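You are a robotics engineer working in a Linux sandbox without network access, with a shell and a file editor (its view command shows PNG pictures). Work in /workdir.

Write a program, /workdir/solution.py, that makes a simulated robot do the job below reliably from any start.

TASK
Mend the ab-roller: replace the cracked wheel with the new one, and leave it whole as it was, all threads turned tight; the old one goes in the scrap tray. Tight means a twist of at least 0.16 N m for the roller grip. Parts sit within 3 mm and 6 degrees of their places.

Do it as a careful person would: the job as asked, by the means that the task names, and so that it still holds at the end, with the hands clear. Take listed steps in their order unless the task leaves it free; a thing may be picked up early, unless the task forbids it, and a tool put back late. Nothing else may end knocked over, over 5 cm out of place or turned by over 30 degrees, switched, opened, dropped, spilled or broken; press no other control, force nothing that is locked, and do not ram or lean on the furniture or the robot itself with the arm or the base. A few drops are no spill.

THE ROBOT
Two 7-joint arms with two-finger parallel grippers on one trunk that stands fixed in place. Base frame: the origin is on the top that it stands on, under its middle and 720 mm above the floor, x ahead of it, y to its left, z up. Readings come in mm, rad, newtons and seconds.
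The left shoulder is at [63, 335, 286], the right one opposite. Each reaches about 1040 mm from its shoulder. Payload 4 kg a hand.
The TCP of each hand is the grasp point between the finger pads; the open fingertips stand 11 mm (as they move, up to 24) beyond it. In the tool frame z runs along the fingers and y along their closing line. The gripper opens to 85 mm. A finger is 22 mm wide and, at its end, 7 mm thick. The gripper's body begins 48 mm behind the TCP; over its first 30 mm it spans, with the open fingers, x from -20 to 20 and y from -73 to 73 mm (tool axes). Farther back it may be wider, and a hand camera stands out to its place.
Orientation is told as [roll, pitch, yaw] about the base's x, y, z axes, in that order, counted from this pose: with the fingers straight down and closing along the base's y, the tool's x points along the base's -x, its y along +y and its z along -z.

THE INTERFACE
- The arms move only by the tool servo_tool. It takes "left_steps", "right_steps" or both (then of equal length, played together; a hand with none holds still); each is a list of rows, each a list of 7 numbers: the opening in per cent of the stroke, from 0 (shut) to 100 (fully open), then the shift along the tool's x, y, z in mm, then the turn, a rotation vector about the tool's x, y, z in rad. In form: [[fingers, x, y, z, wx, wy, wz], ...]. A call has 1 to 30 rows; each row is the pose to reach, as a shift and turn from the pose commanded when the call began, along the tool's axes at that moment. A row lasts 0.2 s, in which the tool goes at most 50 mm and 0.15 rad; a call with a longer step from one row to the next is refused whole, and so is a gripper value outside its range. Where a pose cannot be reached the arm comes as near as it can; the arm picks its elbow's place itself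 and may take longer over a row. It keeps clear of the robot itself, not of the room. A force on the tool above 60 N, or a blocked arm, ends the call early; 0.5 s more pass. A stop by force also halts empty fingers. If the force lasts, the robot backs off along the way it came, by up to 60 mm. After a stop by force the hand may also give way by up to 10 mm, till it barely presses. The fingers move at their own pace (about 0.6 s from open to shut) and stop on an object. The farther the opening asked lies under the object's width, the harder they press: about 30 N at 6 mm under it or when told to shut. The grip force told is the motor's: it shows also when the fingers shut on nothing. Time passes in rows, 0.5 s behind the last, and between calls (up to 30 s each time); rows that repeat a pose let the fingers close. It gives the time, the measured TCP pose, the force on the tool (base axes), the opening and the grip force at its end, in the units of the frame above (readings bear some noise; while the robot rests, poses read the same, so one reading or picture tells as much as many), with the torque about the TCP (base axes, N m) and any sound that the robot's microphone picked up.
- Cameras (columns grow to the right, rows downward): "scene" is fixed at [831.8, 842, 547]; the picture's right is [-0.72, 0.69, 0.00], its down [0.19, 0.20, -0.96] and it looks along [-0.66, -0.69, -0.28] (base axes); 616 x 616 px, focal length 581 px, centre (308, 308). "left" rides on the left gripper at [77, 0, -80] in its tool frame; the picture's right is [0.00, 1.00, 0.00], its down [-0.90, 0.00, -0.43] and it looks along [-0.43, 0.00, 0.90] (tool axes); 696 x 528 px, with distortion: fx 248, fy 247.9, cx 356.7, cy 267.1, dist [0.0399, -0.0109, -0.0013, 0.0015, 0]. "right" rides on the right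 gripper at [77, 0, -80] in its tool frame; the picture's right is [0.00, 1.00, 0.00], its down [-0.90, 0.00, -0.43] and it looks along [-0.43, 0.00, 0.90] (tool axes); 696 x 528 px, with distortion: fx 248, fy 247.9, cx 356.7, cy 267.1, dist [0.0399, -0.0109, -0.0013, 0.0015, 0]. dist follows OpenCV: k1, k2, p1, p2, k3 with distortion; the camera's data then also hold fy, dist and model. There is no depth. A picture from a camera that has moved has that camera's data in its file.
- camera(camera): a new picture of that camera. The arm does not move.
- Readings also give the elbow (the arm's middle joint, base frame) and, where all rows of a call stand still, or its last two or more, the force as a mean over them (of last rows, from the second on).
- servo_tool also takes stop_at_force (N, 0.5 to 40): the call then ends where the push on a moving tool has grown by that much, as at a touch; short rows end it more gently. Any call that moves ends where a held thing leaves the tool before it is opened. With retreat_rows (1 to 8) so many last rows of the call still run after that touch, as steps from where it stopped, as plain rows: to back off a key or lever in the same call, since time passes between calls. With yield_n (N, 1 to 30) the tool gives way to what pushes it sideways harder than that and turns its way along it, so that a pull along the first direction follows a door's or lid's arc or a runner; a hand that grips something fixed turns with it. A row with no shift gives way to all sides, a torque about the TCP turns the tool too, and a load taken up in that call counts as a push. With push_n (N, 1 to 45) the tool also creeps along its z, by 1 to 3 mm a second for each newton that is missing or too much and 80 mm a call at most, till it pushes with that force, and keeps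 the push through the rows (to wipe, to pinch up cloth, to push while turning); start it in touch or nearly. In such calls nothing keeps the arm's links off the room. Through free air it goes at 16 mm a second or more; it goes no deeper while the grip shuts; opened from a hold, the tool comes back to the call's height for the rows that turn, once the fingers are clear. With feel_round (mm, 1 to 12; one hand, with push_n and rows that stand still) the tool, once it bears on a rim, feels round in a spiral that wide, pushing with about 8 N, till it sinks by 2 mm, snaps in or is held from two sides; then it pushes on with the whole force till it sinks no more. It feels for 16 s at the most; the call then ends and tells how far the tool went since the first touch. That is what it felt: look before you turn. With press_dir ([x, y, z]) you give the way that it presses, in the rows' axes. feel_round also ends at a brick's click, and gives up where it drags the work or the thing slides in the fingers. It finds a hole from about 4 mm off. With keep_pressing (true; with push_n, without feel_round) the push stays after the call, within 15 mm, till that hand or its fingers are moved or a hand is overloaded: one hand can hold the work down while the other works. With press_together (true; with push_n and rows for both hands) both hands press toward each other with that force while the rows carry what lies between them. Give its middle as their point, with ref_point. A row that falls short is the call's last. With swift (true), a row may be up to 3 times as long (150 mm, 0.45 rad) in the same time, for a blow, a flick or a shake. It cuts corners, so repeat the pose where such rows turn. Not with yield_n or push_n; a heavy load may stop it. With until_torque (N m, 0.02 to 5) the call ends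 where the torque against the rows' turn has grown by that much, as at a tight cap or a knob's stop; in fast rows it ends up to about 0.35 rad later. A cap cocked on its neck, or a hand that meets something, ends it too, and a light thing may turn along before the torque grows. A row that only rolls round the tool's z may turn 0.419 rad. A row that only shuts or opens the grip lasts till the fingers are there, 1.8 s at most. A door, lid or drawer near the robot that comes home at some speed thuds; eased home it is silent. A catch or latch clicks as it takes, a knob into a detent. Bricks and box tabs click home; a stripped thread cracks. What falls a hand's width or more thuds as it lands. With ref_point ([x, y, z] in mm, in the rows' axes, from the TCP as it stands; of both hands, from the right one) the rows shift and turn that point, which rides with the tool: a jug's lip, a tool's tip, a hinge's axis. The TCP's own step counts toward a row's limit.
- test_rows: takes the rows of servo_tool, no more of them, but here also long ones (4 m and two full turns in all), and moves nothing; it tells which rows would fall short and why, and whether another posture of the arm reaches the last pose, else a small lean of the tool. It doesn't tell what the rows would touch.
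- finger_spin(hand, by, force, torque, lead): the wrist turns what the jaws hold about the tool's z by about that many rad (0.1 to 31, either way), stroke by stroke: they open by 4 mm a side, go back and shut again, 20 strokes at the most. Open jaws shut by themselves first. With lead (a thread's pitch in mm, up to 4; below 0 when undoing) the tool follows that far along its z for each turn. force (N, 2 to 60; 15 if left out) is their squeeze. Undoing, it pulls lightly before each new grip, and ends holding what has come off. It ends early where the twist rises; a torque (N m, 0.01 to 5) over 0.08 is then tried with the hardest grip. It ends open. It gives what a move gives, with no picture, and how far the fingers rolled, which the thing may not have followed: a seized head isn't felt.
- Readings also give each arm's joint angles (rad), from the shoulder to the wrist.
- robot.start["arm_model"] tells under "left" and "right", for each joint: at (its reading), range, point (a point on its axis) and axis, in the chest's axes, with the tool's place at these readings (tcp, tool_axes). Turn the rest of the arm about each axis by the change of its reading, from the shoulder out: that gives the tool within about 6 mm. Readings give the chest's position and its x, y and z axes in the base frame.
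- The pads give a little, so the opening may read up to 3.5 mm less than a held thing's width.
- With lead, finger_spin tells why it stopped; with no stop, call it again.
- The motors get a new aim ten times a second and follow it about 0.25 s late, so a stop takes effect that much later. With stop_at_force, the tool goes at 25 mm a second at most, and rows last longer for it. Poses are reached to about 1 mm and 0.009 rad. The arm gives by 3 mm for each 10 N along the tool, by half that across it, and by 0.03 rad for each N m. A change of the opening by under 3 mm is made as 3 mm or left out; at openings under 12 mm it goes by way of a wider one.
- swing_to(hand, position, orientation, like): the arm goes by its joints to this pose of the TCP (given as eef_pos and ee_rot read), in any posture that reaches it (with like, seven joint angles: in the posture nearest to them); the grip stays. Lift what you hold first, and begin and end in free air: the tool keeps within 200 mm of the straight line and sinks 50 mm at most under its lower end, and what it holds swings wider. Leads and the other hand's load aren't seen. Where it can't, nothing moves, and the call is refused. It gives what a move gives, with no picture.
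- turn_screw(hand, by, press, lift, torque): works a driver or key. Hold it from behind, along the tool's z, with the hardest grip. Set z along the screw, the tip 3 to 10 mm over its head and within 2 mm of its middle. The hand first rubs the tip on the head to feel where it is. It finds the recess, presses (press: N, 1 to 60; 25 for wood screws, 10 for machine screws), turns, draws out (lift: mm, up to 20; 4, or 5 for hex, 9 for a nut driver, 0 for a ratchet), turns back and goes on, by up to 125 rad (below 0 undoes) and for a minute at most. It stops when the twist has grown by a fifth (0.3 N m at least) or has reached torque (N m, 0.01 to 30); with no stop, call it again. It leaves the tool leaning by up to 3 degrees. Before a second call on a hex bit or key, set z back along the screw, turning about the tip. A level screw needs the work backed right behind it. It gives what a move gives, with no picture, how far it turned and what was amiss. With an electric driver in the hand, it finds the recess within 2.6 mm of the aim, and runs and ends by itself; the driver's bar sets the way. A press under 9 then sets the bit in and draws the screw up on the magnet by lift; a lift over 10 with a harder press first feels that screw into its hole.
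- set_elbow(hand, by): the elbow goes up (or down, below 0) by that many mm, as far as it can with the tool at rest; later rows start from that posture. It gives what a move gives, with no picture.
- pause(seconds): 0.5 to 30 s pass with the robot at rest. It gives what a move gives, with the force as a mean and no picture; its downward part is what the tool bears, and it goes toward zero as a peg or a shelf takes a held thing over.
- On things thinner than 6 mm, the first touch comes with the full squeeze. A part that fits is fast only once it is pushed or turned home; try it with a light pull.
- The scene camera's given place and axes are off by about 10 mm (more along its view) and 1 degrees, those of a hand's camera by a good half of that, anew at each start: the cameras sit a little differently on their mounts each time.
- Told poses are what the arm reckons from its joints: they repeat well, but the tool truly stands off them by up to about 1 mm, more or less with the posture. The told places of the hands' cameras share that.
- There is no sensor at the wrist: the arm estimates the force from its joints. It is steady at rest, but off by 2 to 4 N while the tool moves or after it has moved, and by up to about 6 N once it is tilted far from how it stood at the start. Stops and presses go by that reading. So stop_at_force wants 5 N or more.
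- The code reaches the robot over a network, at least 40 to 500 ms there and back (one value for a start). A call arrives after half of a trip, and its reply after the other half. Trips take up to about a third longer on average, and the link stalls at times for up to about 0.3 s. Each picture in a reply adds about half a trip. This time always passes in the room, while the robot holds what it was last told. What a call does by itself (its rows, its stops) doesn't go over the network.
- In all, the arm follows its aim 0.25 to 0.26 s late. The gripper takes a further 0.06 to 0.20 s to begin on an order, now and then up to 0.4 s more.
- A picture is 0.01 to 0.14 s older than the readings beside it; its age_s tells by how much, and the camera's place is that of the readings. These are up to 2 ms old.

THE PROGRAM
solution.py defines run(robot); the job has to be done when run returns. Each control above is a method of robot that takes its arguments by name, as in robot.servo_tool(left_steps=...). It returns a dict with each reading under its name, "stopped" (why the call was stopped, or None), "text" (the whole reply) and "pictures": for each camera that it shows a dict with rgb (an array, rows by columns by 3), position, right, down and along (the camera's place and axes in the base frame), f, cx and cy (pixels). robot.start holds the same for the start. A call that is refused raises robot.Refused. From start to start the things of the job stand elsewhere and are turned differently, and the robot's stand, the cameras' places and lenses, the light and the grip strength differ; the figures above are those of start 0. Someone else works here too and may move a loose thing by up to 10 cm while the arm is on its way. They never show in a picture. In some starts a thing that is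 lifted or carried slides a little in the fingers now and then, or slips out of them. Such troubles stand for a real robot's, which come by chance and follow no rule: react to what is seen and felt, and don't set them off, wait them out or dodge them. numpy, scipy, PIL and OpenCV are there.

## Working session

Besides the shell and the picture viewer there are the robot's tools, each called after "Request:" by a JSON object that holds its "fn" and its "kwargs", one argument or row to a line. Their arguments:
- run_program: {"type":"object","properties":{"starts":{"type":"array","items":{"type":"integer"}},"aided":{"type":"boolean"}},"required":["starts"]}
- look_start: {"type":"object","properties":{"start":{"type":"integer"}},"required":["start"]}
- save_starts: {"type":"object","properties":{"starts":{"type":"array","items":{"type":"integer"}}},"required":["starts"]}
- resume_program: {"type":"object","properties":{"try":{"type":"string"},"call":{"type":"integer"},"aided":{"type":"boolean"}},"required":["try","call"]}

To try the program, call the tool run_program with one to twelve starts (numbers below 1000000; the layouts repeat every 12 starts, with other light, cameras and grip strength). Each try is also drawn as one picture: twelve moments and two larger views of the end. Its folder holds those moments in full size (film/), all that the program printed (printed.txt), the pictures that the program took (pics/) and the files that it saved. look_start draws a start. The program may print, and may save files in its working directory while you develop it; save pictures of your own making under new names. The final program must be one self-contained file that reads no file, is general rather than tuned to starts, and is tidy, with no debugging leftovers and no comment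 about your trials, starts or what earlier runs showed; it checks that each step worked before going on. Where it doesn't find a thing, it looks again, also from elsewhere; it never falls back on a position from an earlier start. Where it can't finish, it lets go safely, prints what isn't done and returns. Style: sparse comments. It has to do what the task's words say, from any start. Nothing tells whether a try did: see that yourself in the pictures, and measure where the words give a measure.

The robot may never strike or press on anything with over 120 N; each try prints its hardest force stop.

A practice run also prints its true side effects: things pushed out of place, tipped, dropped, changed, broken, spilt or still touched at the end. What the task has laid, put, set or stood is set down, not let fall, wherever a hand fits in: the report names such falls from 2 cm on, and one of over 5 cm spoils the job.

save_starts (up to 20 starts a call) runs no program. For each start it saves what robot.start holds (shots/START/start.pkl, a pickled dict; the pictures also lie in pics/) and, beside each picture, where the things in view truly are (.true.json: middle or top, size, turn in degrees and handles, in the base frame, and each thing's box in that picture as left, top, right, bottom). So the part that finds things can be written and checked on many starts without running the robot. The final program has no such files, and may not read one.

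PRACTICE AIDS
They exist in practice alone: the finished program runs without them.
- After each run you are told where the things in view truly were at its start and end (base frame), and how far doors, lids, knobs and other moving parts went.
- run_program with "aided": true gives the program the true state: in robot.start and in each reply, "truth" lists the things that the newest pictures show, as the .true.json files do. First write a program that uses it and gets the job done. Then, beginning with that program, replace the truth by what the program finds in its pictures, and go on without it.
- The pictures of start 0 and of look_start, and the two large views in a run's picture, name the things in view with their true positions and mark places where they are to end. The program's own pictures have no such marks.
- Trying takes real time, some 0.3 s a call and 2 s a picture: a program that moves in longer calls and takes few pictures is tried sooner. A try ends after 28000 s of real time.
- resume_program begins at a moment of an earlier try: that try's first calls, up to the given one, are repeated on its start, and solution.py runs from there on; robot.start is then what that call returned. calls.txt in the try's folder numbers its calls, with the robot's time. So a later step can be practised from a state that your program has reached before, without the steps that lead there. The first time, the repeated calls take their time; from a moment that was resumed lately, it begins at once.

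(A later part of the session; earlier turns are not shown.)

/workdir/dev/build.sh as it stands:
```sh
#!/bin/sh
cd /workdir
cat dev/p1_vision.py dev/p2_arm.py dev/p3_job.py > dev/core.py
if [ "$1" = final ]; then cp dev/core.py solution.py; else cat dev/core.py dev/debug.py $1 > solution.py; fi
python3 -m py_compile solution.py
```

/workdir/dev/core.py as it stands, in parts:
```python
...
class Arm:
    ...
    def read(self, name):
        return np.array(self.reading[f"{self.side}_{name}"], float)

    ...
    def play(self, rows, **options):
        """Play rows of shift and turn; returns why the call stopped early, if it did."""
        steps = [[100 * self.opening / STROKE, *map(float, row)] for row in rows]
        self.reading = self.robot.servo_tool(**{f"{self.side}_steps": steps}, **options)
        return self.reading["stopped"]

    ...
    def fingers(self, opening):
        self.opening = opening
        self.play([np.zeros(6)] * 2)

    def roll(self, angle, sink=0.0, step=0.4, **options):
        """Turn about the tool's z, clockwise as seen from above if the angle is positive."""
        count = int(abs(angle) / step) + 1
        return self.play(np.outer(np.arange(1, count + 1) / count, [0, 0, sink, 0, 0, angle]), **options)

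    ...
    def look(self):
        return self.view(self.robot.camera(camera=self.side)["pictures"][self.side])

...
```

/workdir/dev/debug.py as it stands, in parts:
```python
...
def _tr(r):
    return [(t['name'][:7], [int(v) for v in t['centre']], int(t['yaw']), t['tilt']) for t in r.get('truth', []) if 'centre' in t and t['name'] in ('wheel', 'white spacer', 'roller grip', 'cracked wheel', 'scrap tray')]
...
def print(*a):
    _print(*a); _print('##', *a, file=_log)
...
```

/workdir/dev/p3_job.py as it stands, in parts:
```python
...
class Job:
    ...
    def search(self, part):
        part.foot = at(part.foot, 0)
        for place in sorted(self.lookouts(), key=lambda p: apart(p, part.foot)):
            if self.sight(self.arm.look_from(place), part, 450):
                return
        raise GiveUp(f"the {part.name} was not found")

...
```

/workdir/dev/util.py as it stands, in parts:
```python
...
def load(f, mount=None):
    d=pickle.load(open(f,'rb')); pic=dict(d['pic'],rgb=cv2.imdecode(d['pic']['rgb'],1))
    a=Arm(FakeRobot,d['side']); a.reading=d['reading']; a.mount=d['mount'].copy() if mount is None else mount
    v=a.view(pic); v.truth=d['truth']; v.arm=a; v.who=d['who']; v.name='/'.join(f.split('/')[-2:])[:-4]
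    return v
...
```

Request:
{"fn": "run_program", "kwargs": {
  "starts": [0,2,3,4,5,6,7,8,9,10,11],
  "aided": true
}}

```text
start 0: the program ran to its end; ended at 515 s after 260 calls; force stops 0; side effects: none; picture: runs/015_start0/film.png
truly, at the start (base frame, mm): wheel middle [231.0, -156.0, 18.0], turned 144.0 degrees; wheel middle [151.0, -20.0, 166.0], turned 90.0 degrees; white spacer middle [150.0, -20.0, 190.0], turned 90.0 degrees; roller grip middle [151.0, -20.0, 246.0], turned 90.0 degrees; cracked wheel middle [151.0, -20.0, 130.0], turned 90.0 degrees; scrap top [241.0, 230.0, 4.0], turned 90.0 degrees
truly, at the end (base frame, mm): wheel middle [150.0, -20.0, 130.0], turned 139.0 degrees; wheel middle [150.0, -20.0, 166.0], turned 90.0 degrees; white spacer middle [151.0, -19.0, 190.0], turned 90.0 degrees; roller grip middle [151.0, -20.0, 246.0], turned -110.0 degrees; cracked wheel middle [242.0, 230.0, 22.0], turned 136.0 degrees; scrap top [241.0, 230.0, 4.0], turned 90.0 degrees; red wound rope middle [249.0, -505.0, 16.0], turned 93.0 degrees
truly, parts that move: yellow prize box left inner wall turns from 90 (shut) to 0 (open) degrees: 0 at the start, 0 to 0 on the way, 0 at the end; yellow prize box left back ear turns from 90 (shut) to 0 (open) degrees: 0 at the start, 0 to 0 on the way, 0 at the end
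Done.

start 2: the program ran to its end; ended at 467 s after 266 calls; force stops 0; side effects: none; picture: runs/015_start2/film.png
truly, at the start (base frame, mm): wheel middle [77.0, -733.0, 18.0], turned -8.0 degrees; wheel middle [150.0, -520.0, 166.0], turned 90.0 degrees; white spacer middle [150.0, -520.0, 190.0], turned 90.0 degrees; roller grip middle [150.0, -520.0, 246.0], turned 90.0 degrees; cracked wheel middle [150.0, -520.0, 130.0], turned 90.0 degrees; scrap top [240.0, -270.0, 4.0], turned 90.0 degrees
truly, at the end (base frame, mm): wheel middle [150.0, -520.0, 130.0], turned 14.0 degrees; wheel middle [151.0, -521.0, 166.0], turned 89.0 degrees; roller grip middle [150.0, -520.0, 246.0], turned -111.0 degrees; cracked wheel middle [241.0, -268.0, 22.0], turned 173.0 degrees; scrap top [240.0, -270.0, 4.0], turned 90.0 degrees
truly, parts that move: yellow prize box left inner wall turns from 90 (shut) to 0 (open) degrees: 0 at the start, 0 to 0 on the way, 0 at the end
Done.

start 3: the program ran to its end; ended at 474 s after 280 calls; force stops 0; side effects: none; picture: runs/015_start3/film.png
truly, at the start (base frame, mm): wheel middle [119.0, -779.0, 18.0], turned 104.0 degrees; wheel middle [150.0, -520.0, 166.0], turned 90.0 degrees; white spacer middle [150.0, -520.0, 190.0], turned 90.0 degrees; roller grip middle [150.0, -520.0, 246.0], turned 90.0 degrees; cracked wheel middle [150.0, -520.0, 130.0], turned 90.0 degrees; scrap top [240.0, -270.0, 4.0], turned 90.0 degrees
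truly, at the end (base frame, mm): wheel middle [150.0, -519.0, 130.0], turned 122.0 degrees; wheel middle [150.0, -520.0, 166.0], turned 90.0 degrees; white spacer middle [151.0, -519.0, 190.0], turned 88.0 degrees; roller grip middle [150.0, -520.0, 246.0], turned -113.0 degrees; cracked wheel middle [241.0, -268.0, 22.0], turned 173.0 degrees; scrap top [240.0, -270.0, 4.0], turned 90.0 degrees
truly, parts that move: yellow prize box left inner wall turns from 90 (shut) to 0 (open) degrees: 0 at the start, 0 to 0 on the way, 0 at the end
Done.

start 4: the program ran to its end; ended at 185 s after 98 calls; force stops 0; side effects: ar grip is still touched; picture: runs/015_start4/film.png
truly, at the start (base frame, mm): wheel middle [310.0, -249.0, 18.0], turned 149.0 degrees; wheel middle [150.0, -20.0, 166.0], turned 90.0 degrees; white spacer middle [150.0, -20.0, 190.0], turned 90.0 degrees; roller grip middle [150.0, -20.0, 246.0], turned 90.0 degrees; cracked wheel middle [150.0, -20.0, 130.0], turned 90.0 degrees; scrap top [241.0, 230.0, 4.0], turned 90.0 degrees
truly, at the end (base frame, mm): wheel middle [310.0, -249.0, 18.0], turned 149.0 degrees; wheel middle [150.0, -20.0, 166.0], turned 90.0 degrees; white spacer middle [150.0, -20.0, 190.0], turned 90.0 degrees; roller grip middle [320.0, 44.0, 50.0], turned 165.0 degrees; cracked wheel middle [150.0, -20.0, 130.0], turned 90.0 degrees; scrap top [241.0, 230.0, 4.0], turned 90.0 degrees; scrap tray middle [241.0, 230.0, 18.0], turned 90.0 degrees; red wound rope middle [248.0, -505.0, 16.0], turned 93.0 degrees
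Trying again: something is in the way of the grip
Not done: something is in the way of the grip

start 5: the program ran to its end; ended at 512 s after 275 calls; force stops 0; side effects: none; picture: runs/015_start5/film.png
truly, at the start (base frame, mm): wheel middle [173.0, -729.0, 18.0], turned -115.0 degrees; wheel middle [151.0, -520.0, 166.0], turned 90.0 degrees; white spacer middle [150.0, -520.0, 190.0], turned 90.0 degrees; roller grip middle [151.0, -520.0, 246.0], turned 90.0 degrees; cracked wheel middle [151.0, -520.0, 130.0], turned 90.0 degrees; scrap top [241.0, -270.0, 4.0], turned 90.0 degrees
truly, at the end (base frame, mm): wheel middle [151.0, -520.0, 130.0], turned -105.0 degrees; wheel middle [151.0, -520.0, 166.0], turned 88.0 degrees; white spacer middle [150.0, -519.0, 190.0], turned 89.0 degrees; roller grip middle [151.0, -520.0, 246.0], turned -111.0 degrees; cracked wheel middle [242.0, -270.0, 22.0], turned 172.0 degrees; scrap top [240.0, -270.0, 4.0], turned 90.0 degrees
truly, parts that move: yellow prize box left inner wall turns from 90 (shut) to 0 (open) degrees: 0 at the start, 0 to 0 on the way, 0 at the end
Trying again: the fingers did not get the sound wheel
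Done.

start 6: the program ran to its end; ended at 379 s after 221 calls; force stops 0; side effects: none; picture: runs/015_start6/film.png
truly, at the start (base frame, mm): wheel middle [273.0, -584.0, 18.0], turned -84.0 degrees; wheel middle [150.0, -520.0, 166.0], turned 90.0 degrees; white spacer middle [150.0, -520.0, 190.0], turned 90.0 degrees; roller grip middle [150.0, -520.0, 246.0], turned 90.0 degrees; cracked wheel middle [150.0, -520.0, 130.0], turned 90.0 degrees; scrap top [240.0, -270.0, 4.0], turned 90.0 degrees
truly, at the end (base frame, mm): wheel middle [150.0, -520.0, 130.0], turned -99.0 degrees; wheel middle [151.0, -520.0, 166.0], turned 86.0 degrees; white spacer middle [151.0, -520.0, 190.0], turned 75.0 degrees; roller grip middle [330.0, -687.0, 18.0], turned 177.0 degrees; cracked wheel middle [240.0, -268.0, 22.0], turned 171.0 degrees; scrap top [240.0, -270.0, 4.0], turned 90.0 degrees
truly, parts that move: yellow prize box left inner wall turns from 90 (shut) to 0 (open) degrees: 0 at the start, 0 to 0 on the way, 0 at the end
Trying again: the right hand did not arrive (stopped in row 7 (right hand): the held thing left the tool; the commanded pose is now the measured one)
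Not done: the grip was not found

start 7: the program ran to its end; ended at 535 s after 288 calls; force stops 0; side effects: none; picture: runs/015_start7/film.png
truly, at the start (base frame, mm): wheel middle [140.0, -767.0, 18.0], turned -164.0 degrees; wheel middle [150.0, -520.0, 166.0], turned 90.0 degrees; white spacer middle [150.0, -520.0, 190.0], turned 90.0 degrees; roller grip middle [150.0, -520.0, 246.0], turned 90.0 degrees; cracked wheel middle [150.0, -520.0, 130.0], turned 90.0 degrees; scrap top [240.0, -270.0, 4.0], turned 90.0 degrees
truly, at the end (base frame, mm): wheel middle [150.0, -519.0, 130.0], turned -148.0 degrees; wheel middle [151.0, -521.0, 166.0], turned 90.0 degrees; white spacer middle [151.0, -520.0, 190.0], turned 89.0 degrees; roller grip middle [150.0, -520.0, 246.0], turned -110.0 degrees; cracked wheel middle [245.0, -270.0, 22.0], turned 173.0 degrees; scrap top [240.0, -270.0, 4.0], turned 90.0 degrees; yellow prize box right front ear middle [330.0, 505.0, 2.0], turned to -0.0 degrees (shut 90.0, open 0.0)
truly, parts that move: yellow prize box right front ear turns from 90 (shut) to 0 (open) degrees: -0 at the start, -0 to -0 on the way, -0 at the end; yellow prize box left inner wall turns from 90 (shut) to 0 (open) degrees: 0 at the start, 0 to 0 on the way, 0 at the end
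Done.

start 8: the program ran to its end; ended at 484 s after 267 calls; force stops 0; side effects: none; picture: runs/015_start8/film.png
truly, at the start (base frame, mm): wheel middle [158.0, -731.0, 18.0], turned 58.0 degrees; wheel middle [150.0, -520.0, 166.0], turned 90.0 degrees; white spacer middle [150.0, -520.0, 190.0], turned 90.0 degrees; roller grip middle [150.0, -520.0, 246.0], turned 90.0 degrees; cracked wheel middle [150.0, -520.0, 130.0], turned 90.0 degrees; scrap top [240.0, -270.0, 4.0], turned 90.0 degrees
truly, at the end (base frame, mm): wheel middle [151.0, -520.0, 130.0], turned 70.0 degrees; wheel middle [150.0, -520.0, 166.0], turned 90.0 degrees; white spacer middle [150.0, -520.0, 190.0], turned 58.0 degrees; roller grip middle [150.0, -520.0, 246.0], turned -123.0 degrees; cracked wheel middle [241.0, -272.0, 22.0], turned 172.0 degrees; scrap top [240.0, -270.0, 4.0], turned 90.0 degrees
truly, parts that move: yellow prize box left inner wall turns from 90 (shut) to 0 (open) degrees: 0 at the start, 0 to 0 on the way, 0 at the end
Done.

start 9: the program ran to its end; ended at 496 s after 259 calls; force stops 0; side effects: none; picture: runs/015_start9/film.png
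truly, at the start (base frame, mm): wheel middle [149.0, -167.0, 18.0], turned -114.0 degrees; wheel middle [150.0, -20.0, 166.0], turned 90.0 degrees; white spacer middle [150.0, -20.0, 190.0], turned 90.0 degrees; roller grip middle [150.0, -20.0, 246.0], turned 90.0 degrees; cracked wheel middle [150.0, -20.0, 130.0], turned 90.0 degrees; scrap top [241.0, 230.0, 4.0], turned 90.0 degrees
truly, at the end (base frame, mm): wheel middle [150.0, -20.0, 130.0], turned -111.0 degrees; wheel middle [150.0, -20.0, 166.0], turned 90.0 degrees; white spacer middle [150.0, -19.0, 190.0], turned 91.0 degrees; roller grip middle [150.0, -20.0, 246.0], turned -107.0 degrees; cracked wheel middle [242.0, 229.0, 22.0], turned 137.0 degrees; scrap top [241.0, 230.0, 4.0], turned 90.0 degrees; red wound rope middle [248.0, -505.0, 16.0], turned 93.0 degrees
truly, parts that move: yellow prize box left inner wall turns from 90 (shut) to 0 (open) degrees: 0 at the start, 0 to 0 on the way, 0 at the end; yellow prize box left wall top turns from 90 (shut) to 0 (open) degrees: 0 at the start, 0 to 0 on the way, 0 at the end; yellow prize box left outer wall turns from 90 (shut) to 0 (open) degrees: -0 at the start, -0 to -0 on the way, -0 at the end; yellow prize box left front ear turns from 90 (shut) to 0 (open) degrees: -0 at the start, -0 to -0 on the way, -0 at the end
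Done.

start 10: the program ran to its end; ended at 500 s after 263 calls; force stops 0; side effects: none; picture: runs/015_start10/film.png
truly, at the start (base frame, mm): wheel middle [109.0, -746.0, 18.0], turned -128.0 degrees; wheel middle [151.0, -520.0, 166.0], turned 90.0 degrees; white spacer middle [150.0, -520.0, 190.0], turned 90.0 degrees; roller grip middle [151.0, -520.0, 246.0], turned 90.0 degrees; cracked wheel middle [151.0, -520.0, 130.0], turned 90.0 degrees; scrap top [241.0, -270.0, 4.0], turned 90.0 degrees
truly, at the end (base frame, mm): wheel middle [151.0, -520.0, 130.0], turned -109.0 degrees; wheel middle [150.0, -521.0, 166.0], turned 89.0 degrees; white spacer middle [150.0, -520.0, 190.0], turned 90.0 degrees; roller grip middle [151.0, -520.0, 246.0], turned -110.0 degrees; cracked wheel middle [243.0, -268.0, 22.0], turned 173.0 degrees; scrap top [241.0, -270.0, 4.0], turned 90.0 degrees
truly, parts that move: yellow prize box left inner wall turns from 90 (shut) to 0 (open) degrees: 0 at the start, 0 to 0 on the way, 0 at the end
Done.

start 11: the program ran to its end; ended at 461 s after 261 calls; force stops 0; side effects: none; picture: runs/015_start11/film.png
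truly, at the start (base frame, mm): wheel middle [195.0, -798.0, 18.0], turned -152.0 degrees; wheel middle [201.0, -570.0, 166.0], turned 90.0 degrees; white spacer middle [200.0, -570.0, 190.0], turned 90.0 degrees; roller grip middle [201.0, -570.0, 246.0], turned 90.0 degrees; cracked wheel middle [201.0, -570.0, 130.0], turned 90.0 degrees; scrap top [291.0, -320.0, 4.0], turned 90.0 degrees
truly, at the end (base frame, mm): wheel middle [201.0, -570.0, 130.0], turned -138.0 degrees; wheel middle [201.0, -571.0, 166.0], turned 85.0 degrees; roller grip middle [201.0, -570.0, 246.0], turned -109.0 degrees; cracked wheel middle [292.0, -320.0, 22.0], turned 151.0 degrees; scrap top [291.0, -320.0, 4.0], turned 90.0 degrees; yellow prize box right front ear middle [380.0, 455.0, 2.0], turned to -0.0 degrees (shut 90.0, open 0.0)
truly, parts that move: yellow prize box right front ear turns from 90 (shut) to 0 (open) degrees: -0 at the start, -0 to -0 on the way, -0 at the end; yellow prize box left inner wall turns from 90 (shut) to 0 (open) degrees: 0 at the start, 0 to 0 on the way, 0 at the end
Done.
```

```bash
cd /workdir && f(){ sed -e 's/ q \[[^]]*\]//' | cut -c1-260; }; echo 4; tail -16 runs/015_start4/log.txt | f; echo 5; grep -n -B8 -A8 "Trying" runs/015_start5/log.txt | f; echo 6; grep -B7 -A5 "Trying" runs/015_start6/log.txt | f; for s in 0 2 3 4 5 6 7 8 9 10 11; do echo $s $(grep "# twist" runs/015_start$s/log.txt | cut -c10-16 | tr '\n' ' ') $(grep "unscrew>clasp" runs/015_start$s/log.txt | head -1 | sed 's/.* w //; s/ q.*//'); done
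```

```text
4
167.2 set_down>lower>feel>go [ 145.1 -195.9   95.7] F [1.3 1.2 0.1] Mz -0.05 w 31.5 44.1 ['TOUCH']
## Trying again: something is in the way of the grip
  # let go 31.5 n about the tool's z of: [4.363, -0.175]
chest position: [0.0, 0.2, 285.8]
chest axes: [[1.0, 0.0, 0.0], [0.0, 1.0, 0.0], [0.0, 0.0, 1.0]]
stopped in row 10 (left hand): the force on the tool changed by as much as was asked; the commanded pose now lies on the row's line, as far along as the tool got
LOOK 10 let_go [('wheel', [310, -249, 18], 149, 0), ('wheel', [150, -20, 166], 90, 0), ('white s', [150, -20, 190], 90, 0), ('roller ', [145, -196, 50], -168, 0), ('cracked', [150, -20, 130], 90, 0), ('scrap t', [241, 230, 18], 90, 0)]
172.1 let_go>feel>go [ 145.1 -195.5  194.3] F [ 0.5  0.8 -2.9] Mz -0.19 w 31.5 43.7 
176.8 let_go>feel>go [ 145.  -195.7  292.5] F [-1.6  0.4 -3.6] Mz -0.19 w 31.5 43.9 
178.2 let_go>feel>go [ 144.3 -195.5  311.4] F [ 1.4  0.6 -4.6] Mz -0.1 w 31.5 43.8 
  # spot grip [320.2   44.52   0.  ] [35.17]
180.9 set_down>carry>travel>sweep [320.8  44.2 312.1] F [ 0.9  0.8 -2.3] Mz -0.07 w 31.5 43.9 
183.0 set_down>carry>travel>go [320.6  44.8 126.3] F [ 0.1  1.  -3.6] Mz -0.11 w 31.5 43.7 
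LOOK 11 let_go>set_down>carry>inspect_hold [('wheel', [310, -249, 18], 149, 0), ('wheel', [150, -20, 166], 90, 0), ('white s', [150, -20, 190], 90, 0), ('roller ', [321, 45, 71], 165, 0), ('cracked', [150, -20, 130], 90, 0), ('scrap t', [241, 230, 18], 90, 0)]
185.4 set_down>lower>feel>go [320.5  44.3 105.1] F [-0.2 -0.4  0. ] Mz -0.03 w 31.5 43.8 ['TOUCH']
## Not done: something is in the way of the grip
5
183-310.0 take>approach>travel>go [ 150.8 -518.7  255.5] F [-1.4 -1.4 -0.1] Mz -0.13 w 57.6 0.0 
184-312.7 take>approach>travel>sweep [ -40.5 -681.1  254.4] F [ 1.8  0.1 -2.7] Mz 0.24 w 57.6 0.0 
185-314.8 take>approach>travel>go [ -40.  -680.6   97.9] F [ 0.7 -2.1 -1.6] Mz 0.07 w 57.6 0.1 
186-LOOK 27 mount>take>approach [('wheel', [151, -520, 130], -105, 0), ('wheel', [-40, -681, 18], 49, 0), ('white s', [311, -831, 6], 91, 0), ('roller ', [310, -619, 50], 177, 0), ('cracked', [242, -270, 22], 172, 0)]
187-  # sight sound wheel [ -40.12 -680.53    0.  ] 1.0 (array([ -39.94, -679.87,    0.  ]), array([0., 0., 1.]))
188-316.3 mount>take>go [ -39.7 -679.5   75.1] F [-1.1 -1.2 -2.4] Mz 0.1 w 57.6 0.0 
189-318.5 mount>take>feel>go [ -40.1 -680.5   42.7] F [-1.4 -0.3 -0.7] Mz 0.06 w 57.6 0.1 
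190-320.0 mount>take>clasp>fingers [ -40.  -680.3   42.6] F [ 0.4 -3.1  0.4] Mz 0.04 w 0.0 20.2 
191:## Trying again: the fingers did not get the sound wheel
192-  # let go 0.0 h: 0.0
193-right_finger_force: 20.2
194-right_joint angles: [-1.21, 0.761, 0.939, 2.147, -0.963, 0.74, 0.96]
195-right_elbow: [156.9, -607.9, 587.0]
196-right joints allow a turn about the tool's z of: [4.363, -4.189]
197-chest position: [0.0, -0.0, 285.9]
198-chest axes: [[1.0, 0.0, 0.0], [0.0, 1.0, 0.0], [0.0, 0.0, 1.0]]
199-LOOK 28 let_go [('wheel', [151, -520, 130], -105, 0), ('wheel', [-64, -763, 18], 48, 0), ('white s', [311, -831, 6], 91, 0), ('roller ', [310, -619, 50], 177, 0), ('cracked', [242, -270, 22], 172, 0)]
6
LOOK 33 screw_on>take>approach [('wheel', [150, -520, 130], -99, 0), ('wheel', [151, -520, 166], 86, 0), ('white s', [151, -520, 190], 75, 0), ('roller ', [267, -770, 50], 160, 0), ('cracked', [240, -268, 22], 171, 0)]
  # sight grip [ 266.49 -769.      0.  ] 1.0 (array([ 267.79, -770.43,    0.  ]), array([0., 0., 1.]))
353.1 screw_on>take>go [ 267.8 -769.6  112.7] F [-2.4 -1.   0.5] Mz 0.11 w 51.6 0.0 
355.3 screw_on>take>feel>go [ 266.9 -771.    80.9] F [-2.4 -1.3  1.1] Mz 0.08 w 51.6 0.0 
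357.2 screw_on>take>clasp>fingers [ 267.1 -770.9   81.2] F [-2.7 -1.2  1.7] Mz 0.1 w 31.6 44.7 
360.3 screw_on>take>lift>go [ 267.9 -772.3  311.1] F [-1.5 -0.4  0.2] Mz 0.01 w 31.6 44.8 
362.4 screw_on>carry>travel>sweep [ 203. -629.  312.] F [-0.9 -0.6  1.9] Mz -0.03 w 0.0 32.0 ['heard: thud', 'stopped in row 7 (right hand): the held thing left the tool; the commanded pose is now the measured one']
## Trying again: the right hand did not arrive (stopped in row 7 (right hand): the held thing left the tool; the commanded pose is now the measured one)
  # let go 0.0 342.9, 704.2]
right joints allow a turn about the tool's z of: [5.236, -2.094]
chest position: [-0.0, 0.1, 285.9]
chest axes: [[1.0, -0.0001, 0.0], [0.0001, 1.0, 0.0], [0.0, 0.0, 1.0]]
heard: thud
0 0.5275 31.9 29.8
2 0.38 9 31.5 24.9
3 0.0574 0.0675 0.0325 0.6174 31.4 31.5
4 32.0 44.1
5 0.4975 31.6 27.6
6 31.6 45.2
7 0.1725 0.2175 0.365 31.6 38.9
8 0.445 31.7 22.6
9 0.4874 32.1 30.7
10 0.5225 31.6 28.7
11 0.3774 31.9 25.3
```

```bash
cd /workdir && f(){ sed -e 's/ q \[[^]]*\]//' | cut -c1-250; }; grep -B12 "Trying" runs/015_start4/log.txt | head -12 | f; echo; grep "twist\|screw_on>roll" runs/015_start7/log.txt | tail -42 | f | cut -c1-100; grep "twist\|screw_on>roll" runs/015_start3/log.txt | tail -6 | f | cut -c1-100; python3 dev/util.py 3 0.6 runs/015_start4/v009.pkl runs/015_start4/v011.pkl runs/015_start0/v009.pkl runs/015_start6/v03[4-6].pkl
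```

```text
146.6 put_aside>unscrew>comes_free [151.3 -20.1 284.1] F [ 4.1  3.5 -3.6] Mz -0.02 w 31.5 44.0 
148.7 put_aside>unscrew>regrip>fingers [151.1 -20.1 284.1] F [ 1.5 -0.5 -3.9] Mz -0.1 w 43.2 0.2 
151.9 put_aside>unscrew>regrip>roll [150.3 -20.7 283.9] F [ 1.3  0.1 -3.3] Mz -0.05 w 43.2 0.0 
152.7 put_aside>unscrew>regrip>go [150.3 -20.7 283.9] F [ 0.8  0.  -2.6] Mz -0.01 w 43.2 0.1 
154.2 put_aside>unscrew>clasp>fingers [150.1 -20.3 284.1] F [ 0.6 -0.6 -0.5] Mz -0.18 w 31.5 43.8 
157.3 put_aside>unscrew>roll [150.8 -20.3 285.4] F [ 2.5  0.5 -2.9] Mz 0.08 w 31.5 43.7 
158.6 put_aside>unscrew>comes_free [150.4 -20.2 288.1] F [ 0.1  0.6 -2.9] Mz -0.04 w 31.5 44.1 
159.4 put_aside>lift>go [150.3 -20.2 313.5] F [ 0.2  0.8 -3. ] Mz -0.05 w 31.5 43.6 
162.0 set_down>carry>travel>sweep [ 145.5 -195.4  311. ] F [-0.7  1.3 -2.4] Mz 0.0 w 31.5 44.0 
164.1 set_down>carry>travel>go [ 145.8 -195.4  125.6] F [ 0.3  0.5 -1.5] Mz 0.01 w 31.5 43.3 
LOOK 9 put_aside>set_down>carry>inspect_hold [('wheel', [310, -249, 18], 149, 0), ('wheel', [150, -20, 166], 90, 0), ('white s', [150, -20, 190], 90, 0), ('roller ', [146, -196, 80], -168, 0), ('cracked', [150, -20, 130], 90, 0)]
167.2 set_down>lower>feel>go [ 145.1 -195.9   95.7] F [1.3 1.2 0.1] Mz -0.05 w 31.5 44.1 ['TOUCH']

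386.0 screw_on>roll [ 151.4 -519.2  282.7] F [-1.1 -5.3  5.5] Mz 0.18 w 31.6 39.1 
399.9 screw_on>roll [ 149.9 -519.7  281.9] F [ 1.  -7.3  0.6] Mz 0.2 w 31.6 38.4 
411.4 screw_on>roll [ 150.6 -519.6  281.7] F [-2.3 -3.5  3. ] Mz 0.14 w 31.9 38.6 
423.5 screw_on>roll [ 150.4 -519.6  280.8] F [-3.2 -5.7  0.3] Mz 0.2 w 31.9 38.9 
436.2 screw_on>roll [ 150.8 -519.6  280.1] F [-1.6 -0.7  1.4] Mz 0.14 w 31.9 38.4 ['stopped in row 1
437.8 screw_on>twist [ 150.8 -519.5  280.1] F [-1.1 -0.1  0.8] Mz 0.06 w 31.9 39.2 
439.4 screw_on>twist [ 150.8 -519.6  280.1] F [-1.3  0.4  0.1] Mz 0.16 w 31.9 38.7 
440.9 screw_on>twist [ 150.8 -519.6  280.1] F [-2.2 -0.1  1.6] Mz 0.15 w 31.9 38.6 
442.5 screw_on>twist [ 150.8 -519.6  280.1] F [-1.6 -0.1  1.5] Mz 0.18 w 31.9 38.7 
444.1 screw_on>twist [ 150.5 -519.6  279.9] F [-1.8  0.   1.7] Mz 0.27 w 31.9 38.9 
445.6 screw_on>twist [ 150.5 -519.6  279.9] F [-2.5 -0.2  1.4] Mz 0.18 w 31.9 38.7 
447.2 screw_on>twist [ 150.5 -519.6  279.9] F [-1.9  0.8  0.5] Mz 0.17 w 31.9 39.1 
448.8 screw_on>twist [ 150.5 -519.6  279.9] F [-2.6  0.4  0.3] Mz 0.27 w 31.9 39.1 
450.4 screw_on>twist [ 150.5 -519.6  279.9] F [-1.8  0.6  0.2] Mz 0.09 w 31.9 39.1 
451.9 screw_on>twist [ 150.5 -519.6  279.9] F [-1.6  0.5 -0.1] Mz 0.1 w 31.9 38.8 
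453.5 screw_on>twist [ 150.5 -519.6  279.9] F [-0.9  0.6  0.6] Mz 0.18 w 31.9 39.1 
455.0 screw_on>twist [ 150.4 -519.5  279.8] F [-1.   0.2  0.2] Mz 0.32 w 31.9 39.0 
  # twist 0.1725 5
467.3 screw_on>roll [ 150.2 -519.9  278.5] F [-3.3 -5.8  1. ] Mz 0.02 w 31.6 38.2 
479.7 screw_on>roll [ 150.8 -519.9  278.7] F [-0.1 -0.7 -0.3] Mz 0.22 w 31.6 39.0 ['stopped in row 1
481.3 screw_on>twist [ 150.7 -519.9  278.6] F [ 0.1 -1.4  0.8] Mz 0.19 w 31.6 38.6 
482.8 screw_on>twist [ 150.8 -519.9  278.6] F [-0.9 -1.3  0. ] Mz 0.22 w 31.6 38.8 
484.4 screw_on>twist [ 150.7 -519.9  278.6] F [-0.3 -1.5  0.8] Mz 0.02 w 31.6 38.7 
485.9 screw_on>twist [ 150.7 -519.9  278.6] F [-1.2 -1.2  1.1] Mz 0.22 w 31.6 38.5 
487.5 screw_on>twist [ 150.7 -519.9  278.6] F [-1.  -1.1  1. ] Mz 0.23 w 31.6 38.6 
489.0 screw_on>twist [ 150.6 -519.9  278.6] F [-0.6 -1.4  1. ] Mz 0.24 w 31.6 39.0 
490.6 screw_on>twist [ 150.6 -519.9  278.6] F [-0.8 -0.6  1.1] Mz 0.36 w 31.6 39.0 
492.2 screw_on>twist [ 150.6 -519.9  278.6] F [-0.7 -1.   1.2] Mz 0.17 w 31.6 38.6 
493.8 screw_on>twist [ 150.6 -519.9  278.5] F [-0.7 -1.9  0.9] Mz 0.18 w 31.6 39.0 
495.3 screw_on>twist [ 150.5 -519.9  278.5] F [-1.  -1.9  0.6] Mz 0.32 w 31.6 39.0 
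496.9 screw_on>twist [ 150.5 -519.9  278.5] F [-1.2 -2.1  0.6] Mz 0.16 w 31.6 39.1 
498.5 screw_on>twist [ 150.5 -519.9  278.5] F [-1.7 -1.   0.4] Mz 0.21 w 31.6 38.5 
  # twist 0.2175 7
511.7 screw_on>roll [ 150.7 -519.4  277.2] F [-2.  -6.   0.6] Mz 0.03 w 31.6 38.8 
521.2 screw_on>roll [ 151.3 -519.6  277. ] F [-0.1 -0.6  1.5] Mz -0.13 w 31.6 39.1 ['stopped in row 
522.8 screw_on>twist [ 151.4 -519.6  277. ] F [-1.4  0.   1.2] Mz 0.36 w 31.6 38.3 
524.3 screw_on>twist [ 151.3 -519.6  276.9] F [-1.4  0.1  1.1] Mz 0.3 w 31.6 38.8 
525.9 screw_on>twist [ 151.3 -519.7  276.9] F [-1.1  0.9  1.4] Mz 0.53 w 31.6 38.8 
527.5 screw_on>twist [ 151.3 -519.7  276.9] F [-1.1  0.5  1.1] Mz 0.14 w 31.6 38.5 
529.0 screw_on>twist [ 151.3 -519.7  276.9] F [-1.2  0.5  1.2] Mz 0.49 w 31.6 38.9 
  # twist 0.365 9
461.4 screw_on>roll [ 150.  -520.4  276.2] F [1.1 0.  1.6] Mz -0.26 w 31.4 31.9 ['stopped in row 16 
462.7 screw_on>twist [ 150.  -520.4  276.2] F [ 0.9 -0.6  0.5] Mz 0.35 w 31.4 31.9 
464.1 screw_on>twist [ 150.  -520.3  276.2] F [ 0.8 -1.9  1.2] Mz 0.67 w 31.4 32.0 
465.4 screw_on>twist [ 150.6 -520.   276. ] F [ 2.5 -1.3  0.5] Mz 0.63 w 31.4 32.0 
466.8 screw_on>twist [ 149.7 -520.3  276.2] F [ 0.4 -0.8  1.3] Mz 0.82 w 31.8 32.2 
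  # twist 0.6174999999999999 10
```

View /tmp/z.png

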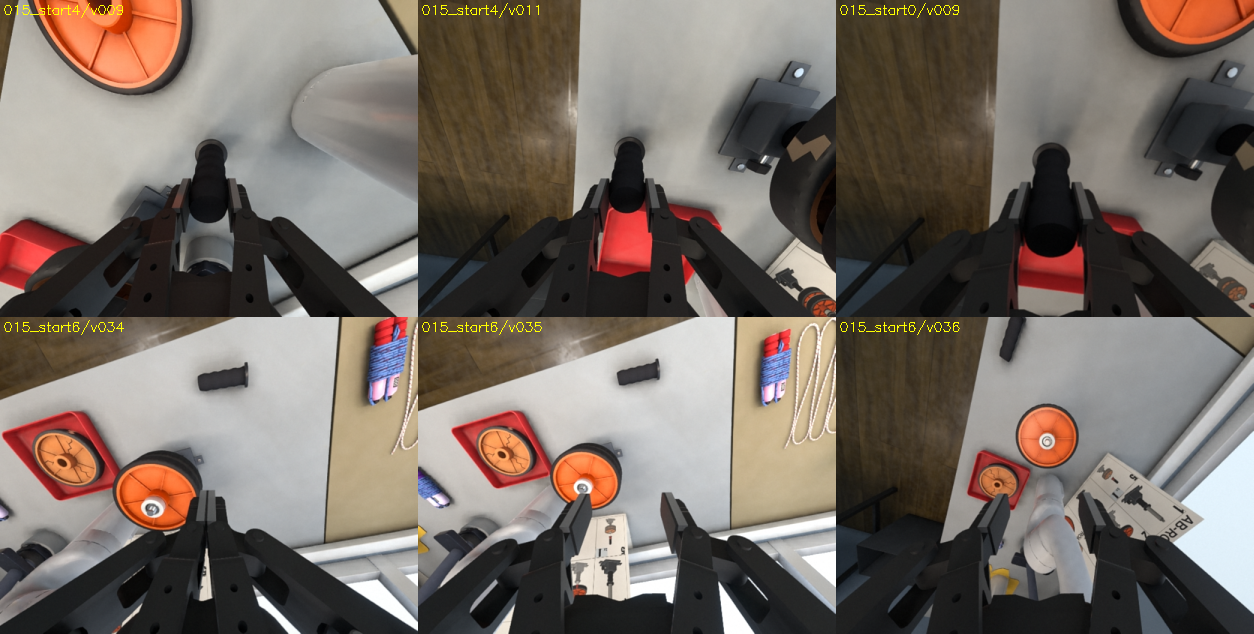

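```bash
cd /workdir && grep "screw_on>regrip\|screw_on>clasp" runs/015_start7/log.txt | sed 's/.*screw_on>\([a-z>]*\).*Mz \([-0-9.]*\).*/\1 \2/' | sort | awk '{a[$1]=a[$1]" "$2} END{for(k in a) print k,a[k]}'; grep -n "" runs/015_start7/calls.txt | tail -18 | cut -c1-120
cat > dev/x1.py <<'E'

def run(robot):
    arm = Arm(robot, 'right') if 'arm_model' in robot.start else None
    if arm is None:
        arm = Arm.__new__(Arm); arm.robot = robot; arm.side = 'right'; arm.reading = robot.start
    arm.opening = 0
    def M(): return float(arm.read('moment')[2])
    def still(n, rows):
        out = []
        for _ in range(n):
            arm.play([np.zeros(6)] * rows); out.append(M())
        return np.array(out)
    print('truth' in robot.start, _tr(robot.start)[:1])
    print('rest1', still(8, 1)); print('rest12', still(8, 12))
    print(arm.roll(1.0), M(), arm.read('ee_rot'), _tr(arm.reading))
    print('after', still(8, 1), arm.read('ee_rot'))
    print('after', still(6, 12), arm.read('ee_rot'))
    for o in (25, 27, 28, 29):
        arm.fingers(44); a = still(3, 8); y = arm.read('ee_rot')[2]; arm.roll(-0.5)
        arm.fingers(o); f = arm.read('finger_force'); arm.roll(0.5)
        print(o, f, arm.width, 'idle', a, y, 'tight', M(), still(5, 8), arm.read('ee_rot')[2])
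    arm.fingers(50); arm.look()
E
dev/build.sh dev/x1.py
```

```text
clasp>fingers  0.05 0.06 0.1 0.12 0.13 0.15 0.15 0.2
regrip>fingers  0.01 0.08 0.1 0.12 0.16 0.19 0.24 0.24
regrip>go  -0.01 0.07 0.09 0.13 0.17 0.17 0.18 0.26
regrip>roll  0.11 0.12 0.12 0.17 0.26 0.29 0.3 0.33
271:271 505.0 s servo_tool
272:272 506.5 s servo_tool
273:273 511.7 s servo_tool
274:274 513.6 s servo_tool
275:275 516.7 s servo_tool
276:276 517.7 s servo_tool
277:277 519.3 s servo_tool
278:278 521.2 s servo_tool
279:279 522.8 s servo_tool
280:280 524.3 s servo_tool
281:281 525.9 s servo_tool
282:282 527.5 s servo_tool
283:283 529.0 s servo_tool
284:284 530.4 s servo_tool
285:285 531.5 s servo_tool
286:286 533.1 s servo_tool
287:287 534.9 s servo_tool
288:288 535.1 s camera
```

Request:
{"fn": "resume_program", "kwargs": {
  "try": "runs/015_start7",
  "call": 277,
  "aided": true
}}

```text
start 7: the program ran to its end; ended at 682 s after 81 calls; force stops 0; side effects: none; picture: runs/016_start7/film.png
truly, at the start (base frame, mm): wheel middle [140.0, -767.0, 18.0], turned -164.0 degrees; wheel middle [150.0, -520.0, 166.0], turned 90.0 degrees; white spacer middle [150.0, -520.0, 190.0], turned 90.0 degrees; roller grip middle [150.0, -520.0, 246.0], turned 90.0 degrees; cracked wheel middle [150.0, -520.0, 130.0], turned 90.0 degrees; scrap top [240.0, -270.0, 4.0], turned 90.0 degrees
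truly, at the end (base frame, mm): wheel middle [150.0, -519.0, 130.0], turned -148.0 degrees; wheel middle [151.0, -521.0, 166.0], turned 90.0 degrees; white spacer middle [151.0, -520.0, 190.0], turned 89.0 degrees; roller grip middle [150.0, -520.0, 246.0], turned -110.0 degrees; cracked wheel middle [245.0, -270.0, 22.0], turned 173.0 degrees; scrap top [240.0, -270.0, 4.0], turned 90.0 degrees; scrap tray middle [240.0, -270.0, 18.0], turned 90.0 degrees; leaflet middle [-109.0, -298.0, 133.0], turned 88.0 degrees; yellow prize box right front ear middle [330.0, 505.0, 2.0], turned to -0.0 degrees (shut 90.0, open 0.0)
truly, parts that move: yellow prize box right front ear turns from 90 (shut) to 0 (open) degrees: -0 at the start, -0 to -0 on the way, -0 at the end; yellow prize box left inner wall turns from 90 (shut) to 0 (open) degrees: 0 at the start, 0 to 0 on the way, 0 at the end
True [('wheel', [150, -519, 130], -148, 0)]
rest1 [0.1  0.11 0.11 0.11 0.1  0.11 0.11 0.12]
rest12 [0.12 0.11 0.11 0.11 0.12 0.13 0.12 0.12]
None 0.99 [0.   0.   2.58] [('wheel', [150, -519, 130], -148, 0), ('wheel', [151, -521, 166], 90, 0), ('white s', [151, -520, 190], 89, 0), ('roller ', [150, -520, 246], -110, 0), ('cracked', [245, -270, 22], 173, 0), ('scrap t', [240, -270, 18], 90, 0)]
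after [0.95 0.94 0.95 0.93 0.95 0.88 0.87 0.93] [0.   0.   2.58]
after [0.83 0.83 0.77 0.75 0.69 0.68] [0.   0.   2.58]
25 30.4 31.6 idle [0.3  0.3  0.31] 2.576 tight 0.68 [0.64 0.61 0.54 0.47 0.46] 2.578
27 19.1 31.6 idle [0.14 0.14 0.14] 2.578 tight 0.58 [0.57 0.51 0.48 0.47 0.45] 2.574
28 15.2 31.6 idle [0.22 0.22 0.22] 2.574 tight 0.51 [0.5  0.47 0.45 0.43 0.42] 2.572
29 11.4 31.6 idle [0.19 0.19 0.19] 2.564 tight 0.42 [0.4  0.41 0.4  0.39 0.38] 2.569
```

```bash
cd /workdir && python3 - <<'E'
import glob,re,numpy as np
D=[];T=[]
for f in sorted(glob.glob('runs/015_*/log.txt')):
    L=[l for l in open(f) if ' Mz ' in l]
    m=lambda l: float(re.search(r'Mz (\S+)',l).group(1))
    for a,b in zip(L,L[1:]):
        if 'screw_on>roll' in a and 'regrip>fingers' in b: D.append(m(a)-m(b))
        if 'screw_on>twist' in a and 'release>fingers' in b: T.append(m(a)-m(b))
print(np.round(sorted(D),2),np.mean(D),np.std(D)); print(np.round(T,2))
E
grep -h "# hold" runs/015_*/log.txt | python3 -c "
import sys,re,numpy as np
for l in sys.stdin:
    v=np.array(re.findall(r'-?\d+\.?\d*',l),float); d=v[6:]-v[:6]
    if abs(d).max()>1.5: print(d.round(1))"; grep -c "approach \[" runs/015_*/log.txt
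```

```text
[-0.19 -0.12 -0.1  -0.08 -0.08 -0.08 -0.07 -0.06 -0.05 -0.05 -0.04 -0.03
 -0.02 -0.01 -0.01 -0.01 -0.01 -0.01 -0.01 -0.01  0.    0.    0.    0.
  0.01  0.01  0.02  0.02  0.02  0.02  0.03  0.03  0.03  0.03  0.03  0.03
  0.04  0.04  0.04  0.04  0.04  0.04  0.04  0.05  0.05  0.06  0.08  0.09
  0.1   0.13  0.13  0.14  0.14  0.14  0.15  0.16  0.16  0.18  0.2 ] 0.025084745762711864 0.07700699685040584
[0.55 0.57 0.53 0.3  0.81 0.48 0.3  0.46 0.58]
[ 0.1 -1.1  5.3  0.1  0.2  0. ]
[ 1.8 -0.1 -0.2  0.2  0.1 -0. ]
[ 1.7 -1.9 -0.9 -0.2 -0.1  0. ]
runs/015_start0/log.txt:4
runs/015_start10/log.txt:4
runs/015_start11/log.txt:4
runs/015_start2/log.txt:4
runs/015_start3/log.txt:4
runs/015_start4/log.txt:0
runs/015_start5/log.txt:6
runs/015_start6/log.txt:4
runs/015_start7/log.txt:4
runs/015_start8/log.txt:4
runs/015_start9/log.txt:4
```

```bash
cd /workdir && python3 -c "
import pickle
s=pickle.load(open('shots/0/start.pkl','rb')); print(s['arm_model']['left']['range']); print(list(s.keys()))"; grep -B1 "Trying" runs/015_start4/log.txt | head -1; cat runs/015_*/log.txt | grep -o "q \[[^]]*\]" | python3 -c "
import sys,numpy as np
q=np.array([l.strip()[3:-1].split() for l in sys.stdin],float); print(q.min(0),q.max(0))"; cat runs/015_*/log.txt | grep -o "\['.*" | sed 's/[0-9]\+/N/g' | sort | uniq -c; grep -h "# spot" runs/015_start{0,4,9}/log.txt; grep -h "# ready" runs/015_*/log.txt | cut -c1-100
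```

```text
[[-3.05433, 3.05433], [-2.19911, 2.19911], [-3.05433, 3.05433], [0.03491, 2.53073], [-3.05433, 3.05433], [-2.04204, 2.04204], [-3.05433, 3.05433]]
['stopped', 'text', 'time', 'left_eef_pos', 'left_ee_rot', 'left_force', 'left_moment', 'left_grip_width', 'left_finger_force', 'left_joint angles', 'left_elbow', 'right_eef_pos', 'right_ee_rot', 'right_force', 'right_moment', 'right_grip_width', 'right_finger_force', 'right_joint angles', 'right_elbow', 'chest position', 'chest axes', 'pictures', 'arm_model']
167.2 set_down>lower>feel>go [ 145.1 -195.9   95.7] F [1.3 1.2 0.1] Mz -0.05 w 31.5 44.1 q [ 1.8  0.8  0.8  1.5 -0.6  1.1 -0. ] ['TOUCH']
[-1.4 -1.  -0.5  0.4 -1.3  0.3 -1.9] [2.4 1.1 3.1 2.5 1.  2.1 2.6]
     82 ['TOUCH']
      1 ['heard: thud', 'stopped in row N (right hand): the held thing left the tool; the commanded pose is now the measured one']
      5 ['right hand out of reach, approached as far as the arm can: row N (row N: joint N at its end (N is at the shoulder); short by N.N mm and N.N rad)']
      1 ['right hand out of reach, approached as far as the arm can: row N (row N: joint N, N at its end (N is at the shoulder); short by N.N mm and N.N rad)']
      2 ['stopped in row N (left hand): the torque grew by the amount asked; the commanded pose is now the measured one']
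     12 ['stopped in row N (right hand): the torque grew by the amount asked; the commanded pose is now the measured one']
      1 ['the right tool went since the first touch: [-N.N, -N.N, -N.N]', 'stopped in row N (right hand): it sank and bears again, or is held from two sides; the commanded pose is now the measured one']
  # spot sound wheel [315.73 450.82   0.  ] [5.]
  # spot grip [320.73  40.82   0.  ] [35.]
  # spot sound wheel [310.73 445.82   0.  ] [10.]
  # spot spacer [  85.73 -174.18    0.  ] [18.52]
  # spot sound wheel [310.73 445.82   0.  ] [10.]
  # spot sound wheel [315.2  -80.48   0.  ] [5.]
  # spot grip [ 145.2  -195.48    0.  ] [35.]
  # spot grip [320.2   44.52   0.  ] [35.17]
  # spot sound wheel [ 314.69 -104.89    0.  ] [5.]
  # spot grip [319.69  45.11   0.  ] [35.]
  # spot sound wheel [ 314.69 -104.89    0.  ] [5.]
  # spot spacer [309.69 440.11   0.  ] [45.59]
  # spot sound wheel [ 314.69 -104.89    0.  ] [5.]
  # ready left [150.73 -19.18 148.  ] [ 0.94  0.98 10.63  0.   -0.01 -0.  ] [241.05 231.36   4.  ] [
  # ready right [ 149.97 -521.04  148.  ] [-0.97 -5.18  3.83 -0.    0.01 -0.  ] [ 240.83 -270.6     
  # ready right [ 200.96 -569.52  148.  ] [ 0.02 -7.72 -6.89  0.01 -0.01 -0.  ] [ 290.95 -319.26    
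  # ready right [ 150.18 -519.37  148.  ] [ 4.21  2.77 -2.92  0.   -0.    0.01] [ 240.13 -268.14    
  # ready right [ 151.62 -520.36  148.  ] [  1.85  -0.03 -11.37   0.01   0.01   0.  ] [ 241.22 -269.
  # ready left [150.2  -20.48 148.  ] [ 6.67  0.71 -4.55 -0.01 -0.02  0.  ] [240.23 230.67   4.  ] [
  # ready right [ 150.52 -519.46  148.  ] [ 4.52 -4.2   8.88  0.   -0.01  0.  ] [ 239.67 -269.41    
  # ready right [ 150.93 -519.66  148.  ] [4.49 7.64 5.58 0.   0.01 0.01] [ 240.63 -268.95    4.  ] 
  # ready right [ 150.66 -518.02  148.  ] [ 2.68 -2.48 10.53 -0.   -0.   -0.  ] [ 240.28 -268.06    
  # ready right [ 149.68 -521.24  148.  ] [ 1.43  6.08  2.38  0.01 -0.    0.  ] [ 239.58 -271.74    
  # ready left [149.69 -19.89 148.  ] [ 2.81  0.04  1.85 -0.    0.   -0.  ] [239.6  230.44   4.  ] [
```

```bash
cd /workdir && grep "out of reach" runs/015_*/log.txt | sed 's/F \[.*q \[/q [/; s/right hand out of reach, approached as far as the arm can: //; s/(1 is at the shoulder)//' | cut -c10-220; echo; grep -v LOOK runs/015_start3/log.txt | grep " q " | sed 's/F \[.*q \[/q [/' | awk 'NR<24 && NR%2==0 || NR%12==0' | cut -c1-130
```

```text
start5/log.txt:177.7 free_spot>look_from>travel>sweep [ 312.4 -815.6  448.3] q [ 2.  -0.7  2.9  0.4  0.2  2.1 -0. ] ['row 7 (row 7: joint 6 at its end ; short by 14.0 mm and 0.017 rad)']
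start5/log.txt:178.7 free_spot>look_from>travel>go [ 310.3 -822.9  449.8] q [ 1.9 -0.7  2.8  0.4  0.3  2.  -0. ] ['row 1 (row 1: joint 6 at its end ; short by 7.0 mm and 0.017 rad)']
start5/log.txt:206.6 free_spot>look_from>travel>go [ 309.2 -829.9  439.1] q [ 1.9 -0.7  2.9  0.4  0.2  2.1  0. ] ['row 13 (row 13: joint 6 at its end ; short by 11.0 mm and 0.0 rad)']
start7/log.txt:182.4 free_spot>look_from>travel>go [ 305.5 -821.6  447.8] q [ 2.  -0.7  3.1  0.4  0.1  2.1  0. ] ['row 1 (row 1: joint 3, 6 at its end ; short by 5.0 mm and 0.017 rad)']
start8/log.txt:179.1 free_spot>look_from>travel>sweep [ 304.9 -820.2  449.5] q [ 1.9 -0.7  2.9  0.4  0.2  2.1 -0. ] ['row 6 (row 6: joint 6 at its end ; short by 6.0 mm and 0.017 rad)']
start8/log.txt:207.6 free_spot>look_from>travel>go [ 303.9 -827.6  443.7] q [ 1.9 -0.7  2.9  0.4  0.2  2.1  0. ] ['row 13 (row 13: joint 6 at its end ; short by 7.0 mm and 0.0 rad)']

8.2 find_roller>stand_aside>travel>sweep [357.9 473.7 449.6] q [ 0.3  0.   0.8  1.4 -0.   1.7  0.1] 
14.6 get_ready>look_from>travel>sweep [  21.  -638.6  449.9] q [-1.1 -0.   0.6  1.4  0.   1.7  0. ] 
18.4 get_ready>look_from>travel>go [ 333.3 -478.1  449.7] q [-0.4  0.   0.1  1.4  0.   1.7 -0. ] 
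23.6 get_ready>look_from>travel>sweep [ 152.9 -511.8  449.5] q [-0.7 -0.3  0.2  1.6  0.1  1.8 -0.1] 
30.2 get_ready>travel>sweep [ 153.4 -512.2  329.9] q [-0.7 -0.3  0.3  2.   0.1  1.4 -0.1] 
36.8 free_spot>look_from>travel>go [ 152.8 -512.2  449.8] q [-1.1 -0.2  0.   1.6  0.   1.8 -1.6] 
43.6 put_aside>unscrew>travel>sweep [ 151.3 -520.6  344.6] q [-1.1 -0.2  0.   1.9  0.   1.4 -1.6] 
47.2 put_aside>unscrew>feel>go [ 152.4 -520.6  276.8] q [-1.1 -0.2  0.1  2.1  0.   1.2 -1.6] 
51.4 put_aside>unscrew>roll [ 149.1 -520.7  277.6] q [ 0.6 -0.7  0.9  2.2  0.5  1.5  0.5] 
53.3 put_aside>unscrew>comes_free [ 149.1 -520.7  277.6] q [ 0.6 -0.7  0.9  2.2  0.5  1.5  0.5] 
57.8 put_aside>unscrew>regrip>roll [ 152.3 -520.5  278.2] q [-1.  -0.2  0.1  2.1  0.   1.2 -1.6] 
59.7 put_aside>unscrew>clasp>fingers [ 151.6 -519.4  278.1] q [-1.  -0.2  0.1  2.1  0.   1.2 -1.6] 
80.7 put_aside>unscrew>regrip>roll [ 151.7 -520.4  279.8] q [-1.  -0.2  0.1  2.1  0.   1.2 -1.6] 
99.1 put_aside>unscrew>comes_free [ 149.6 -520.4  281.1] q [ 0.6 -0.8  0.9  2.1  0.6  1.6  0.5] 
121.0 put_aside>unscrew>roll [ 150.3 -520.2  283.1] q [ 0.7 -0.8  0.9  2.1  0.6  1.6  0.5] 
140.3 put_aside>unscrew>regrip>go [ 151.6 -519.9  283.8] q [-0.8 -0.2  0.3  2.1  0.1  1.2 -1.7] 
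165.0 take>approach>travel>sweep [ 151.2 -521.7  265.1] q [ 0.2 -0.4  0.9  2.2  0.4  1.3 -0.6] 
188.9 free_spot>look_from>travel>sweep [ -47.5 -634.9  450.6] q [ 0.  -0.   2.   1.4  0.   1.7  0. ] 
211.0 put_aside>set_down>release>go [ -48.3 -636.3   97.8] q [-1.2  0.6  1.   2.2 -0.7  0.8  0.8] 
238.4 set_down>carry>travel>go [ 244.5 -268.4   98. ] q [ 1.3  0.6  1.3  2.4 -0.7  0.9  0.9] 
262.5 mount>carry>travel>sweep [ 150.4 -520.6  278. ] q [ 0.6  0.5  2.3  2.2 -0.4  1.4  0.8] 
282.4 mount>take>clasp>fingers [ -47.9 -635.8   43.1] q [-1.3  0.7  0.9  2.3 -1.   0.6  1. ] 
303.6 mount>take>feel>go [ 301.5 -791.2   26.2] q [-0.7  0.9  0.7  1.6 -0.7  0.9  0.5] 
322.1 screw_on>take>feel>go [ 303.5 -647.    80.4] q [-0.4  0.6  0.7  2.  -0.6  0.7  0.6] 
342.3 screw_on>regrip>roll [ 151.2 -520.6  281.2] q [ 0.7 -0.8  0.9  2.1  0.6  1.6  0.5] 
367.3 screw_on>clasp>fingers [ 150.8 -519.9  282. ] q [ 0.8 -0.9  0.8  2.1  0.6  1.7  0.3] 
394.5 screw_on>twist [ 151.5 -520.7  278.8] q [ 0.5 -0.7  0.9  2.1  0.5  1.4 -0.3] 
417.4 screw_on>twist [ 151.1 -521.1  278.8] q [-0.3 -0.3  0.6  2.1  0.2  1.2 -0.1] 
440.6 screw_on>roll [ 151.5 -520.   277.2] q [ 0.6 -0.7  0.9  2.2  0.5  1.5  0.1] ['stopped in row 3 (right hand): the torque grew
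465.4 screw_on>twist [ 150.6 -520.   276. ] q [-0.8 -0.2  0.3  2.1  0.1  1.2 -1.8] 
```

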